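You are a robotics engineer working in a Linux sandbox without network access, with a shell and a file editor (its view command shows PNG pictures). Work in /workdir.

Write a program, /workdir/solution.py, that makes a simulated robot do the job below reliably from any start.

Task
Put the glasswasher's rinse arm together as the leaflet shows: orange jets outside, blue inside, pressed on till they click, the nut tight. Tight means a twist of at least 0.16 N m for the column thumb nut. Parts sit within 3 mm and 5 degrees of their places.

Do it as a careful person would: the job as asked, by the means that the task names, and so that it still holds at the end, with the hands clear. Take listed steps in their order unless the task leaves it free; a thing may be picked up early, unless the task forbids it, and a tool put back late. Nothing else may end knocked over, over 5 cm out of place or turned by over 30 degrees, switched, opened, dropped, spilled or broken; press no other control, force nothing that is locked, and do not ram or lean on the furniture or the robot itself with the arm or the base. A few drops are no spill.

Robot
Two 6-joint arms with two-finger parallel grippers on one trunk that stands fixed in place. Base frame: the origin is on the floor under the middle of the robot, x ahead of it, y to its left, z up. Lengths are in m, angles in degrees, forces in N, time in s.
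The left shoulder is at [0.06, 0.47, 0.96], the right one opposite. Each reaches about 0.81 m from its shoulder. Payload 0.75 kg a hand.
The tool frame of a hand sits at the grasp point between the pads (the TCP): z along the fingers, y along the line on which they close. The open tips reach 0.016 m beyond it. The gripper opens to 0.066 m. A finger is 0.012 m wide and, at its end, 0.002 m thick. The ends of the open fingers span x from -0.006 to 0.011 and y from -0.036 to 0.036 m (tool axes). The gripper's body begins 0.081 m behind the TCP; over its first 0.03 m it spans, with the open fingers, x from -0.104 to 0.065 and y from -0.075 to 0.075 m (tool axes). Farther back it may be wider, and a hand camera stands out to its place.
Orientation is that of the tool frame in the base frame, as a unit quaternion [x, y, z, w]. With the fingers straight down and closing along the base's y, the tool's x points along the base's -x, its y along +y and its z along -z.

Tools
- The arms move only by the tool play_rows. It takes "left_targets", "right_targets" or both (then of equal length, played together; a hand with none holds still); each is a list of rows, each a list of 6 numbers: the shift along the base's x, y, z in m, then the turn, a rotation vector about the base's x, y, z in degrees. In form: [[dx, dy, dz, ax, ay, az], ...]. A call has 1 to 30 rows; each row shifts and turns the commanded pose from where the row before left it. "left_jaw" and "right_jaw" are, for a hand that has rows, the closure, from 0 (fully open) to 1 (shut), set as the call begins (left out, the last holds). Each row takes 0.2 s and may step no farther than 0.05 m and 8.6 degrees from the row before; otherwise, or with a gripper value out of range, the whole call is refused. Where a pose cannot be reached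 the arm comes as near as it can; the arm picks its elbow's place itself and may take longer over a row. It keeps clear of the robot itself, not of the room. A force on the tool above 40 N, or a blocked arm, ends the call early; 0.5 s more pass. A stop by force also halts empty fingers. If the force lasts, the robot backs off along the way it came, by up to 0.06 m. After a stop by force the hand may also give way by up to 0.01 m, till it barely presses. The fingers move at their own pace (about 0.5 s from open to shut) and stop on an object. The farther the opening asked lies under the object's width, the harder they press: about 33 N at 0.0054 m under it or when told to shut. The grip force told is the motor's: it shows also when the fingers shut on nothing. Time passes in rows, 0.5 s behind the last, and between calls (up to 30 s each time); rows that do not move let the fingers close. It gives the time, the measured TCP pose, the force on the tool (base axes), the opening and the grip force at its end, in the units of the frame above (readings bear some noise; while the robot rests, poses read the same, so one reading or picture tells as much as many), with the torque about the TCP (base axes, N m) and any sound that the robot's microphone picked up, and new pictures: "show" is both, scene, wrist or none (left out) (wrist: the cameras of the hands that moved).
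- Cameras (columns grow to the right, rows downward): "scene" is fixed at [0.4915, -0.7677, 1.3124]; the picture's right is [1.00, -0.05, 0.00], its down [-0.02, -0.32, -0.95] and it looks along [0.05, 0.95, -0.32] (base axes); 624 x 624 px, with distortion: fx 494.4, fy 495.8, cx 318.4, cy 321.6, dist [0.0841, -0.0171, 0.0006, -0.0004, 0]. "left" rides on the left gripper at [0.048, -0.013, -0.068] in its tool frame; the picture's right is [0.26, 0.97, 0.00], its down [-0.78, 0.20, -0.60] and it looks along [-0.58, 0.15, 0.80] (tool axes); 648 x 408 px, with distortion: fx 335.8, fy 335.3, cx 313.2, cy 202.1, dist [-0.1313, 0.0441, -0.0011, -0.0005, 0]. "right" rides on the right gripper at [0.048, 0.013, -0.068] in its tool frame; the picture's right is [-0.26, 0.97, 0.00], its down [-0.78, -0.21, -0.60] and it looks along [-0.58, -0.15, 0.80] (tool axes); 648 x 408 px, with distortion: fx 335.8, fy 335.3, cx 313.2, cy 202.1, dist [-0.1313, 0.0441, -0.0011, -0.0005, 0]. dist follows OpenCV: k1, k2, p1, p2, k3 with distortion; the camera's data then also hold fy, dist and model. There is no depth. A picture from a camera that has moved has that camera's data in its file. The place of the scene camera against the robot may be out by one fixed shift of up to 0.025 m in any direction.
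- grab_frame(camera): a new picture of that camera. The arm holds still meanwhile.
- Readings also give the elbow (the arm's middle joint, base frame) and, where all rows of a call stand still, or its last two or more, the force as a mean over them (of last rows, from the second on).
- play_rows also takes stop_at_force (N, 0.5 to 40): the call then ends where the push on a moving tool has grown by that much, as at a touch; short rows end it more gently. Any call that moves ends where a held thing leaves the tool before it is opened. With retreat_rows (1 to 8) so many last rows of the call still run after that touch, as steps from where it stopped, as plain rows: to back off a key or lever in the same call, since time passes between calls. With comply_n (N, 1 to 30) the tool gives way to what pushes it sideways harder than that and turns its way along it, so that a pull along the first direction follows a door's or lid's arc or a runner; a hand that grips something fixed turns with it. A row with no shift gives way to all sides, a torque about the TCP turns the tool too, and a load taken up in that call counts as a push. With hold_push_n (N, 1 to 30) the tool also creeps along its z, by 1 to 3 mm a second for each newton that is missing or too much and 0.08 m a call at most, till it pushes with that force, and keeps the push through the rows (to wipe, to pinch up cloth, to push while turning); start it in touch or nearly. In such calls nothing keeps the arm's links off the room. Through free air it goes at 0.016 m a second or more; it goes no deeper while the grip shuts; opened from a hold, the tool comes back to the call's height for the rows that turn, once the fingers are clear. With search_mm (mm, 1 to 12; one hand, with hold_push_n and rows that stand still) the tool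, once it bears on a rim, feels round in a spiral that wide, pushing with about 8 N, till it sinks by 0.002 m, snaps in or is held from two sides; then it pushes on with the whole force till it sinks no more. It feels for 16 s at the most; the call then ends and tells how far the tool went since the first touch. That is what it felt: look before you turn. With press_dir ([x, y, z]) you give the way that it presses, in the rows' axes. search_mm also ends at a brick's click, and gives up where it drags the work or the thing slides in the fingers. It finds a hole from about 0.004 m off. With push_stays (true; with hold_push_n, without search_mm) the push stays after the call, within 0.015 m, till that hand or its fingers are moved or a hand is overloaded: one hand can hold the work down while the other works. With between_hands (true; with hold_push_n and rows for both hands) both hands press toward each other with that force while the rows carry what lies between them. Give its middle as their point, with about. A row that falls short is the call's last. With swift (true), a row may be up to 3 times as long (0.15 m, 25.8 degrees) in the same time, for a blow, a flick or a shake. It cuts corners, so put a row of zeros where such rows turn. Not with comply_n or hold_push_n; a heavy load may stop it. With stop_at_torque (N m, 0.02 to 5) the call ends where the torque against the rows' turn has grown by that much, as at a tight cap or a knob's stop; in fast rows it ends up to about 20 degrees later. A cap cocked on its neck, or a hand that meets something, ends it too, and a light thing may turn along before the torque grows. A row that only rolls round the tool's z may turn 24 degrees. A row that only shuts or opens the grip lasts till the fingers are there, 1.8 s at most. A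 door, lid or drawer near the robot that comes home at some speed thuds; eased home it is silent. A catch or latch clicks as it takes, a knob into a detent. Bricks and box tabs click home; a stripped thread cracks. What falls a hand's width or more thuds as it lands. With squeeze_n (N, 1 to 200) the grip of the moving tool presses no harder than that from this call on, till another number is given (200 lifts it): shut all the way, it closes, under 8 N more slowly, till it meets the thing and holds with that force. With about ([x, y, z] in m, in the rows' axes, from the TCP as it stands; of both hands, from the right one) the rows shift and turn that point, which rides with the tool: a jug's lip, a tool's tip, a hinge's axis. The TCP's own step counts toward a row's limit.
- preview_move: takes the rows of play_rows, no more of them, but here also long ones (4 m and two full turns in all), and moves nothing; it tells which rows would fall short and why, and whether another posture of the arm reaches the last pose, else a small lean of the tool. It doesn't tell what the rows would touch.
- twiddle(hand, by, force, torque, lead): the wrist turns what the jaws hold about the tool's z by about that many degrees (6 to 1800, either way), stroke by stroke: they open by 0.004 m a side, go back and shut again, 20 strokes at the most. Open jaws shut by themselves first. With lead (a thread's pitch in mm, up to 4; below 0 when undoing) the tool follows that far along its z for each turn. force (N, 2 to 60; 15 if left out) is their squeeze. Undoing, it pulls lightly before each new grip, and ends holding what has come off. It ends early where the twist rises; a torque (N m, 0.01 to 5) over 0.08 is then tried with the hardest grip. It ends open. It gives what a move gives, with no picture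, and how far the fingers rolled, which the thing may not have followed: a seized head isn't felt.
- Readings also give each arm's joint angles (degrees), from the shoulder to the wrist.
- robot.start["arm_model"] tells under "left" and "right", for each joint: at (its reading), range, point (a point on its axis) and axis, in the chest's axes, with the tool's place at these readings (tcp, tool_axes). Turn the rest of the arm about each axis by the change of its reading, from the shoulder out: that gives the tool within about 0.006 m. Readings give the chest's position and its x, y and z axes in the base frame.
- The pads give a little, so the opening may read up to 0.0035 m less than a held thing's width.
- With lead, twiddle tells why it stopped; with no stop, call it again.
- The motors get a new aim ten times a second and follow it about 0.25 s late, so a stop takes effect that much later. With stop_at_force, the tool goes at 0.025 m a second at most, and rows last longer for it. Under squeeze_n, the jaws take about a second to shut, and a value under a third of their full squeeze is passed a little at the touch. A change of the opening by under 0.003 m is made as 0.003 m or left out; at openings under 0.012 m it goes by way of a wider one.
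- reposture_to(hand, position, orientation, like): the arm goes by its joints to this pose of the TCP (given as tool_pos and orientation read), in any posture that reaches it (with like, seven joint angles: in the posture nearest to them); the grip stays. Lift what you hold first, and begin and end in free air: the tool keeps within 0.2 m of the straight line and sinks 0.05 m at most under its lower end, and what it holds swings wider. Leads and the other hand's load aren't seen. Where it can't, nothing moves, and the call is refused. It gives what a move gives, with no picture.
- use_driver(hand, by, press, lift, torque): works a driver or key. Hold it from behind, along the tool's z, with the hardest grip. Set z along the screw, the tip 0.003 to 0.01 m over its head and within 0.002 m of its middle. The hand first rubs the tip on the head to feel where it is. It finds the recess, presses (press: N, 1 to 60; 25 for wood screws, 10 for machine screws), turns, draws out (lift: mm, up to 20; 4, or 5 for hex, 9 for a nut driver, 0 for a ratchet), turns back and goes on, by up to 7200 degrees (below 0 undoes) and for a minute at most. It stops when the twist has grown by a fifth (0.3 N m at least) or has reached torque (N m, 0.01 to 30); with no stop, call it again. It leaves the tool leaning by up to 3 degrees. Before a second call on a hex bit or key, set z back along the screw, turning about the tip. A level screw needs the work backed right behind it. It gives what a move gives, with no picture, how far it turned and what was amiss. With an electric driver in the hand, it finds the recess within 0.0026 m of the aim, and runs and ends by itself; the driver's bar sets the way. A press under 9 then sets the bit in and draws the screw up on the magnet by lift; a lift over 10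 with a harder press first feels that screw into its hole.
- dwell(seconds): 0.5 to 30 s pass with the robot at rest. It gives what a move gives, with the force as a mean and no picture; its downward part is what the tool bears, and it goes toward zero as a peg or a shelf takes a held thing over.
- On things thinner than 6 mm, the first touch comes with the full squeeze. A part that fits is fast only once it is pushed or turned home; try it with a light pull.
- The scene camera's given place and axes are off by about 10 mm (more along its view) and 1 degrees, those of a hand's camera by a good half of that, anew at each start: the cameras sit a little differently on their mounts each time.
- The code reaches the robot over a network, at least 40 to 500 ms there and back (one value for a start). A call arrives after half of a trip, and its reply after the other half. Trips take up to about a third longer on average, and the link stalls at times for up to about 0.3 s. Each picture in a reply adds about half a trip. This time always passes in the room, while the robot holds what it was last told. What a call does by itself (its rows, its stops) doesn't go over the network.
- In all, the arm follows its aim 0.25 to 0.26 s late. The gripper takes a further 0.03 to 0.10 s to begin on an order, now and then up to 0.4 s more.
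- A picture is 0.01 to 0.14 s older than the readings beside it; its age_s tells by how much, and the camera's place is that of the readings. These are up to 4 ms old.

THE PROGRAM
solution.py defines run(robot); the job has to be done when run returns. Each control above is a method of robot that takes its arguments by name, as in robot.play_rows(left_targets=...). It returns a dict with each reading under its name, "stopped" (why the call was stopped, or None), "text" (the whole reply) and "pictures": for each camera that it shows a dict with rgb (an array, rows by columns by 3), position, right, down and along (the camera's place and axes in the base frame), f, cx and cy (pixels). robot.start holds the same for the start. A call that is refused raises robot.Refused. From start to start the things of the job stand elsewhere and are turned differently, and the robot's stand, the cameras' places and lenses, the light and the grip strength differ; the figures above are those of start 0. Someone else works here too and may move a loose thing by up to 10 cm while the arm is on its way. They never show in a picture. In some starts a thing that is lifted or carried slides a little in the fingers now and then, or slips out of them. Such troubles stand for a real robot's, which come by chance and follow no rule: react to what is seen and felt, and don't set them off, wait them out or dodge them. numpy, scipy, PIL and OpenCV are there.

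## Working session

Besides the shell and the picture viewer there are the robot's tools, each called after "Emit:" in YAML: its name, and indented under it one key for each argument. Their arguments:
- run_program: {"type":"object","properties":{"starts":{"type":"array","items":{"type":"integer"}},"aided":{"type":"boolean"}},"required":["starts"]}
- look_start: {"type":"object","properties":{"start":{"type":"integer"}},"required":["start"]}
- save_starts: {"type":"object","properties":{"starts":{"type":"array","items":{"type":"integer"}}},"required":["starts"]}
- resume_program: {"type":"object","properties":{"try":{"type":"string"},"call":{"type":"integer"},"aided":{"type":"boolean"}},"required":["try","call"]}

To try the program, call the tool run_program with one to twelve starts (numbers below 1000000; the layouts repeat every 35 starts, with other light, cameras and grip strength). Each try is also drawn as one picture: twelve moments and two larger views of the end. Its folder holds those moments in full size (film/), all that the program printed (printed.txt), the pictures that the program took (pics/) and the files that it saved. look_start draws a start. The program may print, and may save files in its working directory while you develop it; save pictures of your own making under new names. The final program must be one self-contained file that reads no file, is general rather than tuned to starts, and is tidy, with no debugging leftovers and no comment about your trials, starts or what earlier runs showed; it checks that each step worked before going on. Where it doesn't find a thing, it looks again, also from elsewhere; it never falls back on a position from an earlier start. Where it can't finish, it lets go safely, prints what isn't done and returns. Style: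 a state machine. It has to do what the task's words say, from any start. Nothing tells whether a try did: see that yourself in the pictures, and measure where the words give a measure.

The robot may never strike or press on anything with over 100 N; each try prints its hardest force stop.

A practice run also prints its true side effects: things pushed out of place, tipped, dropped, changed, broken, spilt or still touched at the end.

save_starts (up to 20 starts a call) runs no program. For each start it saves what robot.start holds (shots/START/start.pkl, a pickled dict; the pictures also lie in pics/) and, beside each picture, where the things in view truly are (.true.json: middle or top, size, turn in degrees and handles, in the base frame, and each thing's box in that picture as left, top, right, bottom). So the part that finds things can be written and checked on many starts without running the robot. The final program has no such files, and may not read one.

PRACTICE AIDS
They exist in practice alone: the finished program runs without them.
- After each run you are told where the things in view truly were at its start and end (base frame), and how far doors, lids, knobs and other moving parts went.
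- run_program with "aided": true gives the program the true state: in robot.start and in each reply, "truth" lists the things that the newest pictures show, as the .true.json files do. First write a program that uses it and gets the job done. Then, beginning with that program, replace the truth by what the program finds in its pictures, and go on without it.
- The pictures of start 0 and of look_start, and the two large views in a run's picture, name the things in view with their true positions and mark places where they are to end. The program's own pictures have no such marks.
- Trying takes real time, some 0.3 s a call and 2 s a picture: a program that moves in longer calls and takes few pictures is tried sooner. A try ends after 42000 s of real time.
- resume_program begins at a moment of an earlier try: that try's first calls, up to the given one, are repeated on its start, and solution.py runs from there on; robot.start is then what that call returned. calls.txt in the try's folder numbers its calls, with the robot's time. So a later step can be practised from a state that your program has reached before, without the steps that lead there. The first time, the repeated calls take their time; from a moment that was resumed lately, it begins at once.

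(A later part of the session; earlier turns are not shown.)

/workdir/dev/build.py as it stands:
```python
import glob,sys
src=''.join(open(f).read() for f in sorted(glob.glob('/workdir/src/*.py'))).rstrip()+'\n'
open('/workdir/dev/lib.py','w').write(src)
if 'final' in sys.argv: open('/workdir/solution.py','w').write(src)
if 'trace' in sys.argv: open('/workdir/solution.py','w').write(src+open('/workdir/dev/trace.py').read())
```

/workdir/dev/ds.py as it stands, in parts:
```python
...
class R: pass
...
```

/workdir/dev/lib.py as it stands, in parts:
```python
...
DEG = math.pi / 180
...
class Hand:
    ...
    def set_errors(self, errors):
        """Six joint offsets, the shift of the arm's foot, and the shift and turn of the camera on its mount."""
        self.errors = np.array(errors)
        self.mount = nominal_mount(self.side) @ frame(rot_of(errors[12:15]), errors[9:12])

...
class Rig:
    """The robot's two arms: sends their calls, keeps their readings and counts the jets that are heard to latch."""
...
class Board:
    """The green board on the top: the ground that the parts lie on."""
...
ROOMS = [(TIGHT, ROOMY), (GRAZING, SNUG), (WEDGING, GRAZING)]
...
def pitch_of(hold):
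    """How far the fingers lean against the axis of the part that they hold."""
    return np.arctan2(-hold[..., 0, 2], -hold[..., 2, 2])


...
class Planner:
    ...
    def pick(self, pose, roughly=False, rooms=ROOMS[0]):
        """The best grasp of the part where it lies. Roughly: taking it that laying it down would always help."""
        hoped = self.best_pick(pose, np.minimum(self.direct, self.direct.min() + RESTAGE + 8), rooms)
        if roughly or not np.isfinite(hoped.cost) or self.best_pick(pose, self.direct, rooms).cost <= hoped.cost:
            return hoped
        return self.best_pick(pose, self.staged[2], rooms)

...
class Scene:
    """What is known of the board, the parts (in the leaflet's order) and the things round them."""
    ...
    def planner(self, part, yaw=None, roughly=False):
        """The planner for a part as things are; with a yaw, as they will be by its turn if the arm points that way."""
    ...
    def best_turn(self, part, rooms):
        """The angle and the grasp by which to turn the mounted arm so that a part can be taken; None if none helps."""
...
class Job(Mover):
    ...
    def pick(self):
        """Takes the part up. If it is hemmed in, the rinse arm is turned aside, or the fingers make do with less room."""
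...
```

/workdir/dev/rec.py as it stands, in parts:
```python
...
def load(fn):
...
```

```bash
cd /workdir && cat src/30_hand.py && cat dev/ds.py | head -40
```

```text
# ------------------------------------------------------------------ one arm with its hand and camera

FULL_OPENING = 0.066
# Each joint rests somewhere in a band round its command: friction sets the width, weight the middle.
LAG_HALF_BAND = np.radians([0.12, 0.55, 0.42, 0.2, 0.21, 0.18])
LAG_MIDDLE = np.radians([0.0, -0.7, -0.35, 0.0, -0.1, 0.0])
LAG_PER_TORQUE = np.radians([0.25, 0.3, 0.34, 1.6, 0.65, 2.2])
SAG_AT_REST = np.radians([0.0, -0.6, -0.33, 0.0, -0.1, 0.0])
ROW_TURN = 8.2 * DEG
ROLL_TURN = 23 * DEG


def nominal_mount(side):
    s = 1 if side == 'left' else -1
    axes = np.array([[0.2565 * s, 0.9665, 0], [-0.776, 0.2058 * s, -0.5965], [-0.5765, 0.153 * s, 0.8026]]).T
    return frame(Rotation.from_matrix(axes).as_matrix(), [0.0475, -0.013 * s, -0.0675])


def lifted(q, angle):
    """The joint readings with the whole arm raised at its shoulder."""
    return q - np.eye(6)[1] * angle


class Hand:
    """Takes true poses in the base frame and turns them into rows for the robot."""

    def __init__(self, rig, side, start):
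        self.rig, self.side = rig, side
        self.set_errors(np.zeros(15))
        self.read(start)
        self.middle = LAG_MIDDLE.copy()
        self.sense = np.zeros(6)
        self.load = None
        self.shunned = []
        self.recover_command()

    def set_errors(self, errors):
        """Six joint offsets, the shift of the arm's foot, and the shift and turn of the camera on its mount."""
        self.errors = np.array(errors)
        self.mount = nominal_mount(self.side) @ frame(rot_of(errors[12:15]), errors[9:12])

    def read(self, reply):
        q = np.radians(reply[self.side + '_joint angles'])[[0, 1, 3, 4, 5, 6]]
        if self.side == 'left':
            q = q * [-1, 1, 1, -1, 1, -1]
        told = frame(Rotation.from_quat(reply[self.side + '_orientation']).as_matrix(), reply[self.side + '_tool_pos'])
        weights = np.array([1 / (0.08 * MM)] * 3 + [1 / (0.05 * DEG)] * 3)
        system = np.vstack([jacobian(self.side, q) * weights[:, None], np.eye(6) / (0.035 * DEG)])
        misfit = np.r_[step_between(forward(self.side, q), told) * weights, np.zeros(6)]
        self.q = q + np.linalg.lstsq(system, misfit, rcond=None)[0]
        self.opening = float(reply[self.side + '_gripper_width'])
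        self.grip_force = float(reply[self.side + '_gripper_force'])
        self.force = np.array(reply[self.side + '_force'], float)
        _, points, axes = chain(self.side, self.q)
        self.torques = np.cross(axes, points[4] - points) @ self.force + axes @ reply[self.side + '_moment']

    def recover_command(self):
        """Works out from the motors' torques where the robot holds its command, as after a stop."""
        self.command = self.q + SAG_AT_REST - LAG_PER_TORQUE * self.torques

    def pose_at(self, q):
        return shifted(forward(self.side, q + self.errors[:6]), self.errors[6:9])

    @property
    def pose(self):
        return self.pose_at(self.q)

    @property
    def tied(self):
        """Whether the hand holds a part that sits on its seat."""
        return bool(self.load and self.load.part.mounted)

    def joints_for(self, poses):
        """Joint readings at which the tool truly has a pose, or each of some poses; NaN where out of reach."""
        q = solve_joints(self.side, shifted(poses, -self.errors[6:9])) - self.errors[:6]
        return np.where(np.all((q >= JOINT_MIN) & (q <= JOINT_MAX), -1, keepdims=True), q, np.nan)

    def commands_along(self, path):
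        """Commands that make the joints follow a path, allowing for the friction band of each."""
        commands, last = [], self.q
        lag = self.command - self.q
        for q in path:
            moving = np.abs(q - last) > 0.05 * DEG
            self.sense = np.where(moving, np.sign(q - last), self.sense)
            lag = np.where(moving, self.middle + self.sense * LAG_HALF_BAND, lag)
            last = np.where(moving, q, last)
            commands.append(last + lag)
        return commands

    def rows_for(self, commands):
        """Rows through the commands, split where a step is too long, with the command that each row ends on."""
        rows, ends, last = [], [], self.command
        for command in commands:
            turn = ROLL_TURN if np.allclose(command[:5], last[:5]) else 8.5 * DEG
            for pieces in itertools.count(1):
                qs = np.linspace(last, command, pieces + 1)
                poses = [forward(self.side, q) for q in qs]
                steps = np.array([step_between(a, b) for a, b in zip(poses, poses[1:])])
                if np.linalg.norm(steps[:, :3], axis=1).max() < 0.048 and \
                        np.linalg.norm(steps[:, 3:], axis=1).max() < turn:
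                    break
            rows += [[*map(float, s[:3]), *map(float, np.degrees(s[3:]))] for s in steps]
            ends += list(qs[1:])
            last = command
        return rows, ends

    def learn_lag(self, before):
        """Follows the middle of each friction band, from the joints that have just moved in free air."""
        moved = (self.q - before) * self.sense > 0.2 * DEG
        seen = self.command - self.q - self.sense * LAG_HALF_BAND
        self.middle = np.where(moved, self.middle + 0.5 * (seen - self.middle), self.middle)

    def path_by_joints(self, goal, start=None, speed=0.2):
        start = self.q if start is None else start
        marks = [self.pose_at(q) for q in np.linspace(start, goal, 7)]
        steps = np.array([step_between(a, b) for a, b in zip(marks, marks[1:])])
        rows = 6 * max(np.linalg.norm(steps[:, :3], axis=1).max() / (0.2 * speed),
                       np.linalg.norm(steps[:, 3:], axis=1).max() / (0.95 * ROW_TURN))
        return list(np.linspace(start, goal, max(1, math.ceil(rows)) + 1)[1:])

    def path_straight(self, goal, start=None, speed=0.1):
        """Joint readings along a straight move of the tool; None if any of it is out of reach."""
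        start = self.pose if start is None else start
        step = step_between(start, goal)
        rows = max(1, math.ceil(max(np.linalg.norm(step[:3]) / (0.2 * speed), np.linalg.norm(step[3:]) / ROW_TURN)))
        path = [self.joints_for(nudged(start, step * (k + 1) / rows)) for k in range(rows)]
        return None if np.isnan(path).any() else path

    def path_up(self, rise):
        return self.path_straight(shifted(self.pose, UP * rise)) or self.path_by_joints(lifted(self.q, rise / 0.4))


class Rig:
    """The robot's two arms: sends their calls, keeps their readings and counts the jets that are heard to latch."""

    def __init__(self, robot):
        self.robot = robot
        self.reply = robot.start
        self.latched = 0
        self.hands = {side: Hand(self, side, robot.start) for side in SHOULDERS}

    def call(self, control, **arguments):
        self.reply = getattr(self.robot, control)(**arguments)
        heard = str(self.reply.get('heard'))
        self.latched += heard.count('snap') + heard.count('click') - heard.count('pop')
        for hand in self.hands.values():
            if hand.side + '_tool_pos' in self.reply:
                hand.read(self.reply)
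        return self.reply

    def view(self, hand):
        return View(hand, self.reply['pictures'][hand.side])

    def fell_short(self):
        return bool(self.reply.get('stopped')) or 'out of reach' in self.reply['text']

    def play(self, commands, openings=None, rest=0, look=False, **options):
        """Plays each hand's commands (a dict by hand) together; False if the robot ended the move early."""
        plans = {hand: hand.rows_for(path) for hand, path in commands.items()}
        length = max(len(rows) for rows, _ in plans.values()) + rest
        for first in range(0, length, 30):
            count = min(30, length - first)
            arguments = dict(options)
            for hand, (rows, ends) in plans.items():
                arguments[hand.side + '_targets'] = (rows[first:first + count] + [[0.0] * 6] * count)[:count]
                if openings and hand in openings:
                    arguments[hand.side + '_jaw'] = float(np.clip(1 - openings[hand] / FULL_OPENING, 0, 1))
            if look and first + count == length:
                arguments['show'] = 'wrist'
            self.call('play_rows', **arguments)
            if self.fell_short():
                for hand in plans:
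                    hand.recover_command()
                return False
            for hand, (_, ends) in plans.items():
                if ends:
                    hand.command = ends[min(first + count, len(ends)) - 1]
        return True

    def take_command(self, hand):
        """Tells the robot anew where to hold a hand, so that both agree on it. Only in free air."""
        tool = forward(hand.side, hand.command)
        try:
            self.call('reposture_to', hand=hand.side, position=tool[:3, 3].tolist(),
                      orientation=Rotation.from_matrix(tool[:3, :3]).as_quat().tolist(),
                      like=list(self.reply[hand.side + '_joint angles']))
        except self.robot.Refused:
            hand.recover_command()

    def follow(self, paths, free=True, **options):
        """Moves each hand's joints along its path (a dict by hand)."""
        before = {hand: (path[-2] if len(path) > 1 else hand.q) for hand, path in paths.items() if path}
        done = self.play({hand: hand.commands_along(path) for hand, path in paths.items()}, **options)
        if done and free:
            for hand, q in before.items():
                hand.learn_lag(q)
        return done


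"""datasets: calibrated surveys"""
from ov import *
class R: pass
def raw(run,n=8):
    L=load(f'{run}/log.pkl'); r=R(); r.start=L[0][2]; rig=Rig(r); H=list(rig.hands.values()); V=[]
    for name,kw,rep,dt in L[1:]:
        if len(V)>=2*n: break
        if rep.get('pictures') and len(rep['pictures'])>=2:
            for h in H: h.read(rep); v=View(h,rep['pictures'][h.side]); v.truth=rep.get('truth'); V.append(v)
    return rig,H,V,L
def survey(s):
    d=pickle.load(open(f'/workdir/data/s{s}.pkl','rb')); rig,H,V,L=raw(d['run'])
    for h,e in zip(H,d['errors']): h.set_errors(e)
    for v in V: v.locate()
    return rig,H,V,L
def starts(): return sorted(int(f.split('/s')[-1][:-4]) for f in glob.glob('/workdir/data/s*.pkl'))
def truth_of(V):
    T={}
    for v in V:
        for t in v.truth or []:
            J=T.setdefault(t['name'],[])
            if 'centre' in t: J[:]=[j for j in J if np.linalg.norm(np.subtract(j['centre'],t['centre']))>0.012]+[t]
    return T
if __name__=='__main__':
    for run in sys.argv[1:]:
        s=int(run.split('start')[-1])
        if os.path.exists(f'/workdir/data/s{s}.pkl'): continue
        try:
            if load(f'{run}/log.pkl')[0][2]['clock']>0: continue
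            rig,H,V,L=raw(run)
            if len(V)<16: continue
            t=time.time(); o=calibrate(H,V); print(run,o,round(time.time()-t,1),flush=True)
            pickle.dump(dict(run=os.path.abspath(run),errors=[h.errors for h in H]),open(f'/workdir/data/s{s}.pkl','wb'))
        except Exception as e: print(run,'ERR',e)
```

```bash
cd /workdir/dev && cat > tstate.py <<'EOF'
from ds import *
def load_state(run):
    d=pickle.load(open(f'/workdir/data/state_{run}.pkl','rb')); r=R(); r.start=d['start']; rig=Rig(r); H=list(rig.hands.values())
    for h,e,q in zip(H,d['errors'],d['q']): h.set_errors(e); h.q=q
    sc=Scene(H,Board(d['board'])); sc.ground=d['ground']; sc.yaw=d['yaw']
    for p,(pose,sp,m,dn) in zip(sc.parts,d['parts']): p.pose,p.spigot,p.mounted,p.done=pose,sp,m,dn
    return sc,H,sc.parts[d['k']]
def desc(c): return f"{c.hand.side[0].upper()} p{pitch_of(c.hold)/DEG:.0f} cost {c.cost:.1f} open {c.opening*1000:.0f}"
if __name__=='__main__':
  for run in sys.argv[1:]:
    sc,H,part=load_state(run); print(run,part.name,part.pose[:3,3].round(3),'yaw',sc.yaw/DEG,'col',sc.column.pose[:3,3].round(3))
    pl=sc.planner(part)
    for k,rooms in enumerate(ROOMS):
        t=time.process_time(); c=pl.pick(part.pose,rooms=rooms); print(' room',k,desc(c),f'{time.process_time()-t:.1f}s')
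        t=time.process_time(); r=sc.best_turn(part,rooms); print('   turn',r and (round(r[0]/DEG),desc(r[1])),f'{time.process_time()-t:.1f}s')
EOF
python build.py trace && python tstate.py 024_start373 024_start384
```

```text
024_start373 orange jet [0.49 0.18 0.92] yaw 26.341173013287136 col [0.41 0.19 0.91]
 room 0 L p-172 cost inf open 25 0.0s
   turn (45, 'L p-0 cost 0.9 open 58') 2.4s
 room 1 L p-52 cost 12.3 open 22 0.0s
   turn (45, 'L p-0 cost 0.9 open 58') 2.4s
 room 2 L p-52 cost 12.3 open 21 0.0s
   turn (45, 'L p-0 cost 0.9 open 58') 2.4s
024_start384 blue jet [ 0.53 -0.21  0.91] yaw -166.89193961135027 col [0.45 0.13 0.91]
 room 0 L p-172 cost inf open 25 0.0s
   turn None 0.4s
 room 1 R p-82 cost 37.5 open 21 2.0s
   turn (75, 'L p-0 cost 1.6 open 58') 3.9s
 room 2 R p-82 cost 31.5 open 21 0.0s
   turn (75, 'L p-0 cost 1.6 open 58') 4.0s
```

```bash
cd /workdir/dev && (timeout 560 python tplan.py 35 2 3 4 5 6 7 8 9 10 11 47 13 14 15 16 52 18 > /tmp/tp1.txt 2>&1 &) ; timeout 560 python tplan.py 54 20 21 22 23 24 25 61 27 28 64 30 31 32 33 69 71 > /tmp/tp2.txt 2>&1; sleep 5; cat /tmp/tp1.txt /tmp/tp2.txt | awk '{print $1,$2,$3, (index($0,"!!")? $0 : "")}' | cut -c1-400
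```

```text
35 11s re3 
2 10s re3 
3 7s re2 
4 9s re3 
5 4s re1 
6 6s re2 
7 11s re4 
8 5s re1 
9 7s re2 
10 8s re2 
11 8s re2 
47 25s re6 
13 6s re1 
14 12s re4 
15 8s re2 
16 10s re3 
52 7s re2 
18 10s re3 
54 11s re3 
20 7s re2 
21 10s re3 
22 9s re3 
23 7s re2 
24 8s re2 
25 5s re1 
61 9s re3 
27 16s re4 
28 14s re4 
64 12s re4 
30 15s re4 
31 16s re4 
32 11s re2 
33 9s re2 
69 20s re6 
71 11s re3 
```

```bash
cd /workdir && cat dev/lg.sh; for s in 374 375 383; do echo "--- $s"; grep -n "SETBACK" runs/024_start$s/log.txt; done
```

```text
#!/bin/bash
# lg.sh RUN from to : condensed log
cut -c1-190 runs/$1/log.txt | awk -v a=${2:-0} -v b=${3:-99999} '/^  [0-9]+ [0-9]+s /{n=$1} n>=a && n<=b' | grep -v -E "^  [0-9]+ [0-9]+s [lr] (travel|park|set_jaws|release|take_command|recover|settle|glide|relax|survey) .* w[0-9.]+ *$" | awk '{ if ($4=="roll") printf "%s:%s ", $(NF-2), $NF; else print }'
--- 374
65:!! SETBACK the fingers missed the white ring
--- 375
158:!! SETBACK the rinse arm caught on the stud
270:!! SETBACK the left hand's move ended early (stopped in row 3 (left hand): the force on the tool passed its limit at 40 N (the readings are from after the stop); the commanded pose is now the measured one)
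--- 383
89:!! SETBACK the rinse arm is not where it was
244:!! SETBACK the blue jet would not go over its spigot
```

```bash
cd /workdir && sed -n 45,80p runs/024_start374/log.txt | cut -c1-200; echo ------; sed -n 125,160p runs/024_start375/log.txt | cut -c1-200; echo ...; sed -n 250,275p runs/024_start375/log.txt | cut -c1-200
```

```text
  18 75s l relax     r2 [406.5 229.7 971.2] F[-3 1 -9] w13.3   
  19 77s l let_go    r3 [406.6 229.8 971.2] F[-2 1 -2] w40.3   
  20 78s l release   r5 [406.1 230.2 1028.8] F[1 -0 -8] w40.3   
== stand_column column t=78 cpu=44
  21 80s l travel    r6 [394.6 228.8 1044.8] F[-10 10 -7] w65.9   
     find column True [407.3 234.1 912.2] t0.0 h78 s0.67 c0.98   TRUE [404 236 960] y105 t0
== choose column t=80 cpu=45
== look_closely white ring t=80 cpu=45
  22 83s l travel    r9 [446.7 454.5 995.4] F[12 -3 2] w65.9   
     find white ring True [453.0 474.9 918.6] t0.0 h0 s0.91 c0.91   TRUE [450 476 918] y-130 t0
== pick white ring t=83 cpu=45
     PICK left cost 0.3 hold p-7 at [453 475 919] yaw -75 pitch -8 open 50 q[-4 13 99 8 72 70] seat None
  23 85s l travel    r5 [454.5 466.2 983.8] F[-12 1 -2] w50.0   
     near [452.7 475.0 919.0] t0.0 d [-0.2 0.1 0.4 -0.0 0.0 -0.0] s0.86 n95   TRUE [450 476 918] y-130 t0
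  24 86s l glide     r4 [455.1 468.7 942.6] F[3 0 5] w50.0   
  25 88s l settle    r2 [454.8 470.4 941.6] F[3 -0 5] w50.0   
     settled [0.8 0.3 1.1]
  26 89s l glide     r3 [453.9 469.6 931.1] F[2 0 5] w50.0   
     settled [-0.1 -0.5 -0.3]
  27 90s l set_jaws  r3 [453.6 469.6 930.7] F[2 -1 4] w0.0   
!! SETBACK the fingers missed the white ring
== recover white ring t=90 cpu=45
  28 92s l draw_off  r2 [453.8 469.4 930.7] F[-3 -1 -0] w11.8   
  29 94s l draw_off  r5 [453.5 468.0 1016.7] F[0 1 -7] w11.8   
  30 94s l take_command r0 [454.3 468.1 1018.5] F[-2 1 -8] w11.8   
== choose white ring t=94 cpu=45
== look_closely white ring t=94 cpu=45
  31 97s l travel    r10 [436.7 463.5 994.4] F[12 -1 1] w65.5   
     find white ring True [408.4 398.5 917.7] t0.0 h0 s0.93 c0.97   TRUE [406 400 918] y-127 t0
== pick white ring t=97 cpu=47
     PICK left cost 0.3 hold p-7 at [408 399 918] yaw -150 pitch -7 open 50 q[-15 1 115 7 60 133] seat None
  32 100s l travel    r5 [401.0 394.1 983.8] F[11 -3 1] w49.6   
     near [408.5 398.5 918.4] t0.0 d [0.1 -0.0 0.7 0.0 0.0 -0.0] s0.90 n95   TRUE [406 400 918] y-127 t0
  33 102s l glide     r4 [405.9 396.3 938.8] F[2 -2 6] w49.6   
  34 103s l settle    r2 [405.3 396.4 937.8] F[1 -0 3] w49.6   
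     settled [1.1 0.5 -2.0]
------
== pick rinse arm t=145 cpu=47
     PICK left cost 15.4 hold p38 at [592 80 913] yaw -74 pitch 38 open 51 q[-29 50 43 -27 63 53] seat None
  67 156s l travel    r20 [585.3 100.1 980.6] F[-18 10 -4] w51.2   
     near [591.4 82.0 913.0] t0.0 d [-0.5 1.8 0.1 0.0 -0.0 0.1] s0.71 n195   TRUE [592 82 925] y-94 t0
  68 157s l glide     r4 [590.6 85.1 944.2] F[3 -0 4] w51.2   
     settled [-0.3 1.0 -2.3]
  69 158s l glide     r2 [591.4 84.4 937.4] F[2 -0 4] w51.2   
     settled [0.6 0.2 -0.2]
  70 160s l set_jaws  r3 [591.5 84.2 937.0] F[-21 11 -1] w40.6   
  71 161s l glide     r1 [591.5 85.1 946.0] F[-12 6 -6] w40.6   
  72 163s l glide     r6 [586.8 99.2 970.3] F[13 -7 -5] w40.6   
     held [12.3 -0.2 21.1] p37.7 ay-0.0 taken [13.0 -0.0 20.7] p37.5 s0.61 n137 [587.1 96.5 946.1] t1.3   TRUE [587 97 959] y-94 t1
== carry rinse arm t=163 cpu=54
     PLACE left cost 8.8 hold p38 at [411 93 959] yaw 35 pitch 38 open 58 q[-62 34 63 40 89 -99] seat col
== thread_on rinse arm t=163 cpu=54
  73 170s l travel    r26 [322.4 102.2 1049.7] F[2 -2 4] w40.3   
     held [12.2 -0.2 21.4] p37.7 ay0.3 taken [13.0 -0.0 20.7] p37.5 s0.61 n147 [325.0 104.0 1025.2] t0.7   TRUE [325 107 1040] y17 t1
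     assembly True [409.7 92.0 911.7] t0.1 [409.6 92.2 911.7] y-0.0 s0.68 n192   TRUE [410 95 960] y-95 t0 
  74 173s l glide     r8 [407.6 88.4 1033.5] F[-10 18 -8] w40.3   
  75 174s l settle    r2 [409.0 89.1 1034.6] F[6 -10 2] w40.3   
  76 175s l settle    r2 [407.4 89.6 1030.9] F[10 -19 4] w40.3   
  77 176s l settle    r2 [407.1 90.4 1032.8] F[9 -16 -0] w40.3   
  78 177s l settle    r2 [406.0 90.2 1034.6] F[2 -2 -9] w40.3   
     settled [-0.8 0.3 -4.5]
  79 178s l glide     r2 [404.8 88.7 1021.2] F[10 -21 4] w40.3   
  80 179s l glide     r1 [404.5 89.2 1020.7] F[8 -17 8] w40.3   
  81 181s l glide     r3 [404.4 89.1 1020.2] F[-7 8 10] w40.3   
  82 184s l stir      r11 [404.7 88.9 1020.3] F[-1 -4 10] w40.3   
     stirred 1.2 [-3.8 -2.6 12.0]
  83 186s l stir      r11 [405.7 88.1 1020.4] F[3 -13 13] w40.3   
     stirred 2.2 [-4.2 -4.8 12.2]
     lowered [-0.9 -2.7 36.5] of [41.2 33.2 25.2 17.2 9.2 -1.0]
  84 188s l glide     r2 [406.7 87.7 1039.6] F[-10 18 -7] w40.3   
!! SETBACK the rinse arm caught on the stud
== recover rinse arm t=188 cpu=56
  85 189s l draw_off  r2 [405.6 85.2 1072.1] F[-10 20 -8] w40.3   
...
== set_jet blue jet t=270 cpu=60
  134 275s l travel    r21 [417.5 34.7 1016.7] F[-5 12 -2] w14.6   
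     held [7.0 -0.0 7.1] p-47.7 ay-0.5 taken [6.9 0.0 7.3] p-47.8 s0.79 n38 [427.0 37.7 1017.0] t0.1   TRUE [427 40 1017] y-178 t1
     assembly True [411.4 92.1 911.9] t0.1 [411.4 92.0 911.9] y137.7 s0.70 n250   TRUE [411 95 960] y-95 t0   TRUE [411 94 973] y-42 t0
     spigot -0.065 [-0.1 0.3] [-0.4 0.2] - - [459.3 48.4 988.0] d[-0.2 0.1 0.0]
  135 277s l glide     r3 [449.9 43.9 1010.8] F[-10 19 -3] w14.6   
  136 278s l glide     r2 [449.2 45.4 999.7] F[3 -4 2] w14.6   
  137 279s l settle    r2 [450.5 46.2 1001.2] F[-0 -1 1] w14.6   
  138 280s l settle    r2 [450.2 45.3 1001.7] F[-10 18 -4] w14.6   
     settled [0.0 0.2 -0.8]
  139 281s l glide     r2 [449.5 46.2 994.5] F[3 -6 4] w14.6   
  140 282s l glide     r2 [449.4 46.4 990.7] F[2 -6 5] w14.6   
  141 283s l glide     r2 [449.5 46.3 989.0] F[2 -4 5] w14.6   
  142 284s l glide     r2 [450.0 45.7 988.1] F[-3 3 6] w14.6   
     lowered [-0.2 0.7 0.4] of [5.8 1.8 -2.2 -6.2]
  143 286s l push      r3 [450.2 46.0 987.8] F[6 -10 19] w14.6   
  144 287s l push      r3 [450.1 46.0 987.5] F[0 3 18] w14.6   
  145 288s l push      r3 [450.1 46.2 987.4] F[3 -5 25] w14.6   
  146 290s l push      r3 [450.3 46.2 987.2] F[4 -6 31] w14.6   
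  147 291s l push      r3 [450.1 45.9 987.7] F[1 -1 1] w14.6 stopped in row 3 (left hand): the force on the tool passed its limit at 40 N (the readings are from after the stop); the commanded pose is 
!! SETBACK the left hand's move ended early (stopped in row 3 (left hand): the force on the tool passed its limit at 40 N (the readings are from after the stop); the commanded pose is now the measured
== recover blue jet t=291 cpu=61
  148 292s l draw_off  r2 [450.5 45.9 989.4] F[3 -8 3] w26.7   
  149 293s l draw_off  r2 [448.7 46.1 1019.1] F[1 -2 -7] w26.7   
  150 294s l take_command r0 [448.7 46.1 1020.2] F[10 -19 2] w26.7   
== choose blue jet t=294 cpu=61
```

```bash
cd /workdir && sed -n 78,92p runs/024_start383/log.txt | cut -c1-200; echo ...; sed -n 150,246p runs/024_start383/log.txt | grep -E "==|held|spigot|lowered|assembly|PLACE|settled" | cut -c1-220
```

```text
== verify white ring t=92 cpu=46
     assembly True [428.9 139.4 911.8] t0.2 [428.7 139.7 911.8] y0.0 s0.81 n290   TRUE [430 140 960] y-90 t0 
     inplace white ring True d [-0.1 -0.0 -0.0] s0.87 n69 c0.94   TRUE [430 140 954] y25 t0
== choose white ring t=92 cpu=46
== look_closely rinse arm t=92 cpu=46
  40 96s l travel    r17 [542.9 154.6 1005.5] F[-16 9 -5] w66.1   
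     find rinse arm True [547.5 138.7 912.1] t0.0 h90 s0.74 c0.96   TRUE [548 140 925] y-90 t0
== pick rinse arm t=96 cpu=46
     PICK left cost 0.6 hold p-15 at [547 139 912] yaw 110 pitch -15 open 58 q[-30 42 51 -11 76 -139] seat None
  41 103s l travel    r4 [543.1 152.5 989.0] F[-15 8 -4] w58.1   
     near [537.4 142.5 915.4] t0.0 d [-10.1 3.8 3.3 -0.0 -0.0 0.7] s0.24 n266   TRUE [536 225 925] y-90 t0
!! SETBACK the rinse arm is not where it was
== recover rinse arm t=103 cpu=52
  42 104s l draw_off  r2 [542.9 152.2 989.1] F[2 -2 0] w66.1   
  43 106s l draw_off  r2 [543.4 151.8 1020.4] F[-21 11 -8] w66.1   
...
     settled [-0.2 -0.2 -1.4]
     settled [-0.9 0.5 -0.4]
     held [2.5 0.1 10.6] p-51.9 ay0.1 taken [2.3 0.0 10.9] p-52.4 s0.77 n40 [408.4 -46.8 963.5] t89.1   TRUE [412 -47 962] y-125 t90
== carry blue jet t=178 cpu=64
     PLACE right cost 3.2 hold p-52 at [372 108 988] yaw -106 pitch -52 open 32 q[58 30 74 28 27 144] seat -0.065
== set_jet blue jet t=178 cpu=64
     held [2.6 0.1 10.5] p-51.7 ay0.1 taken [2.3 0.0 10.9] p-52.4 s0.81 n40 [362.8 74.1 1017.4] t0.5   TRUE [364 75 1015] y-122 t0
     assembly True [429.0 139.4 913.2] t0.1 [428.9 139.3 913.2] y28.6 s0.74 n192   TRUE [430 140 960] y-90 t0   TRUE [430 140 973] y-151 t0
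     spigot -0.065 - [0.2 -0.0] - - [371.9 108.2 989.2] d[0.1 -0.0 -0.0]
     settled [0.1 -0.0 -2.1]
     lowered [0.6 1.4 7.4] of [5.8 1.8 -2.2 -6.2]
     held [2.6 0.1 10.5] p-51.7 ay0.1 taken [2.3 0.0 10.9] p-52.4 s0.82 n40 [366.2 74.3 1014.1] t1.3   TRUE [368 75 1012] y-122 t1
     assembly True [429.1 139.5 913.1] t0.2 [429.1 139.3 913.1] y28.9 s0.72 n189   TRUE [430 140 960] y-90 t0   TRUE [430 140 973] y-151 t0
     spigot -0.065 - [-0.0 -0.1] - - [372.2 107.9 989.1] d[0.0 0.0 0.0]
     settled [0.2 0.3 2.9]
     lowered [0.8 1.2 9.9] of [5.8 1.8 -2.2 -6.2]
     held [2.6 0.1 10.5] p-51.7 ay0.1 taken [2.3 0.0 10.9] p-52.4 s0.81 n40 [364.9 74.7 1014.1] t1.4   TRUE [367 76 1012] y-122 t1
     assembly True [429.2 139.7 913.0] t0.1 [429.3 139.5 913.0] y29.6 s0.72 n188   TRUE [430 140 960] y-90 t0   TRUE [430 140 973] y-150 t0
     spigot -0.065 - [0.0 -0.0] - - [372.7 107.4 989.0] d[0.0 0.0 0.0]
     settled [-1.0 0.8 -0.5]
     lowered [0.3 0.9 7.8] of [5.8 1.8 -2.2 -6.2]
     held [2.6 0.1 10.5] p-51.7 ay0.1 taken [2.3 0.0 10.9] p-52.4 s0.81 n40 [366.1 74.9 1012.9] t1.4   TRUE [368 76 1011] y-122 t1
     assembly True [429.5 139.7 913.0] t0.2 [429.7 139.5 913.0] y29.7 s0.72 n188   TRUE [430 140 960] y-90 t0   TRUE [431 140 973] y-150 t0
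     spigot -0.065 - [-0.1 -0.4] - - [373.3 107.4 989.1] d[0.0 0.1 0.1]
     settled [-0.2 0.0 0.2]
     lowered [-1.0 0.4 7.5] of [5.8 1.8 -2.2 -6.2]
     held [2.6 0.1 10.4] p-51.7 ay0.1 taken [2.3 0.0 10.9] p-52.4 s0.82 n40 [366.4 71.5 1015.6] t1.3   TRUE [368 73 1013] y-122 t1
     assembly True [428.9 139.5 913.2] t0.1 [429.0 139.3 913.2] y29.7 s0.77 n193   TRUE [430 140 960] y-90 t0   TRUE [430 140 973] y-150 t0
     spigot -0.065 - [-0.2 -0.3] - - [372.5 107.3 989.3] d[-0.0 0.1 0.1]
     settled [1.1 -0.6 -2.5]
     lowered [-0.4 0.7 7.4] of [5.8 1.8 -2.2 -6.2]
     held [2.6 0.1 10.4] p-51.7 ay0.1 taken [2.3 0.0 10.9] p-52.4 s0.81 n40 [361.7 75.7 1014.3] t1.2   TRUE [363 77 1012] y-122 t1
     assembly True [429.2 140.0 912.8] t0.2 [429.1 139.8 912.8] y28.3 s0.72 n192   TRUE [430 140 960] y-90 t0   TRUE [430 141 973] y-151 t0
     spigot -0.065 - [0.0 -0.1] - - [371.9 109.0 988.8] d[0.0 0.0 0.0]
     settled [-0.3 0.3 0.2]
     lowered [0.5 -0.2 5.9] of [5.8 1.8 -2.2 -6.2]
!! SETBACK the blue jet would not go over its spigot
== recover blue jet t=238 cpu=67
```

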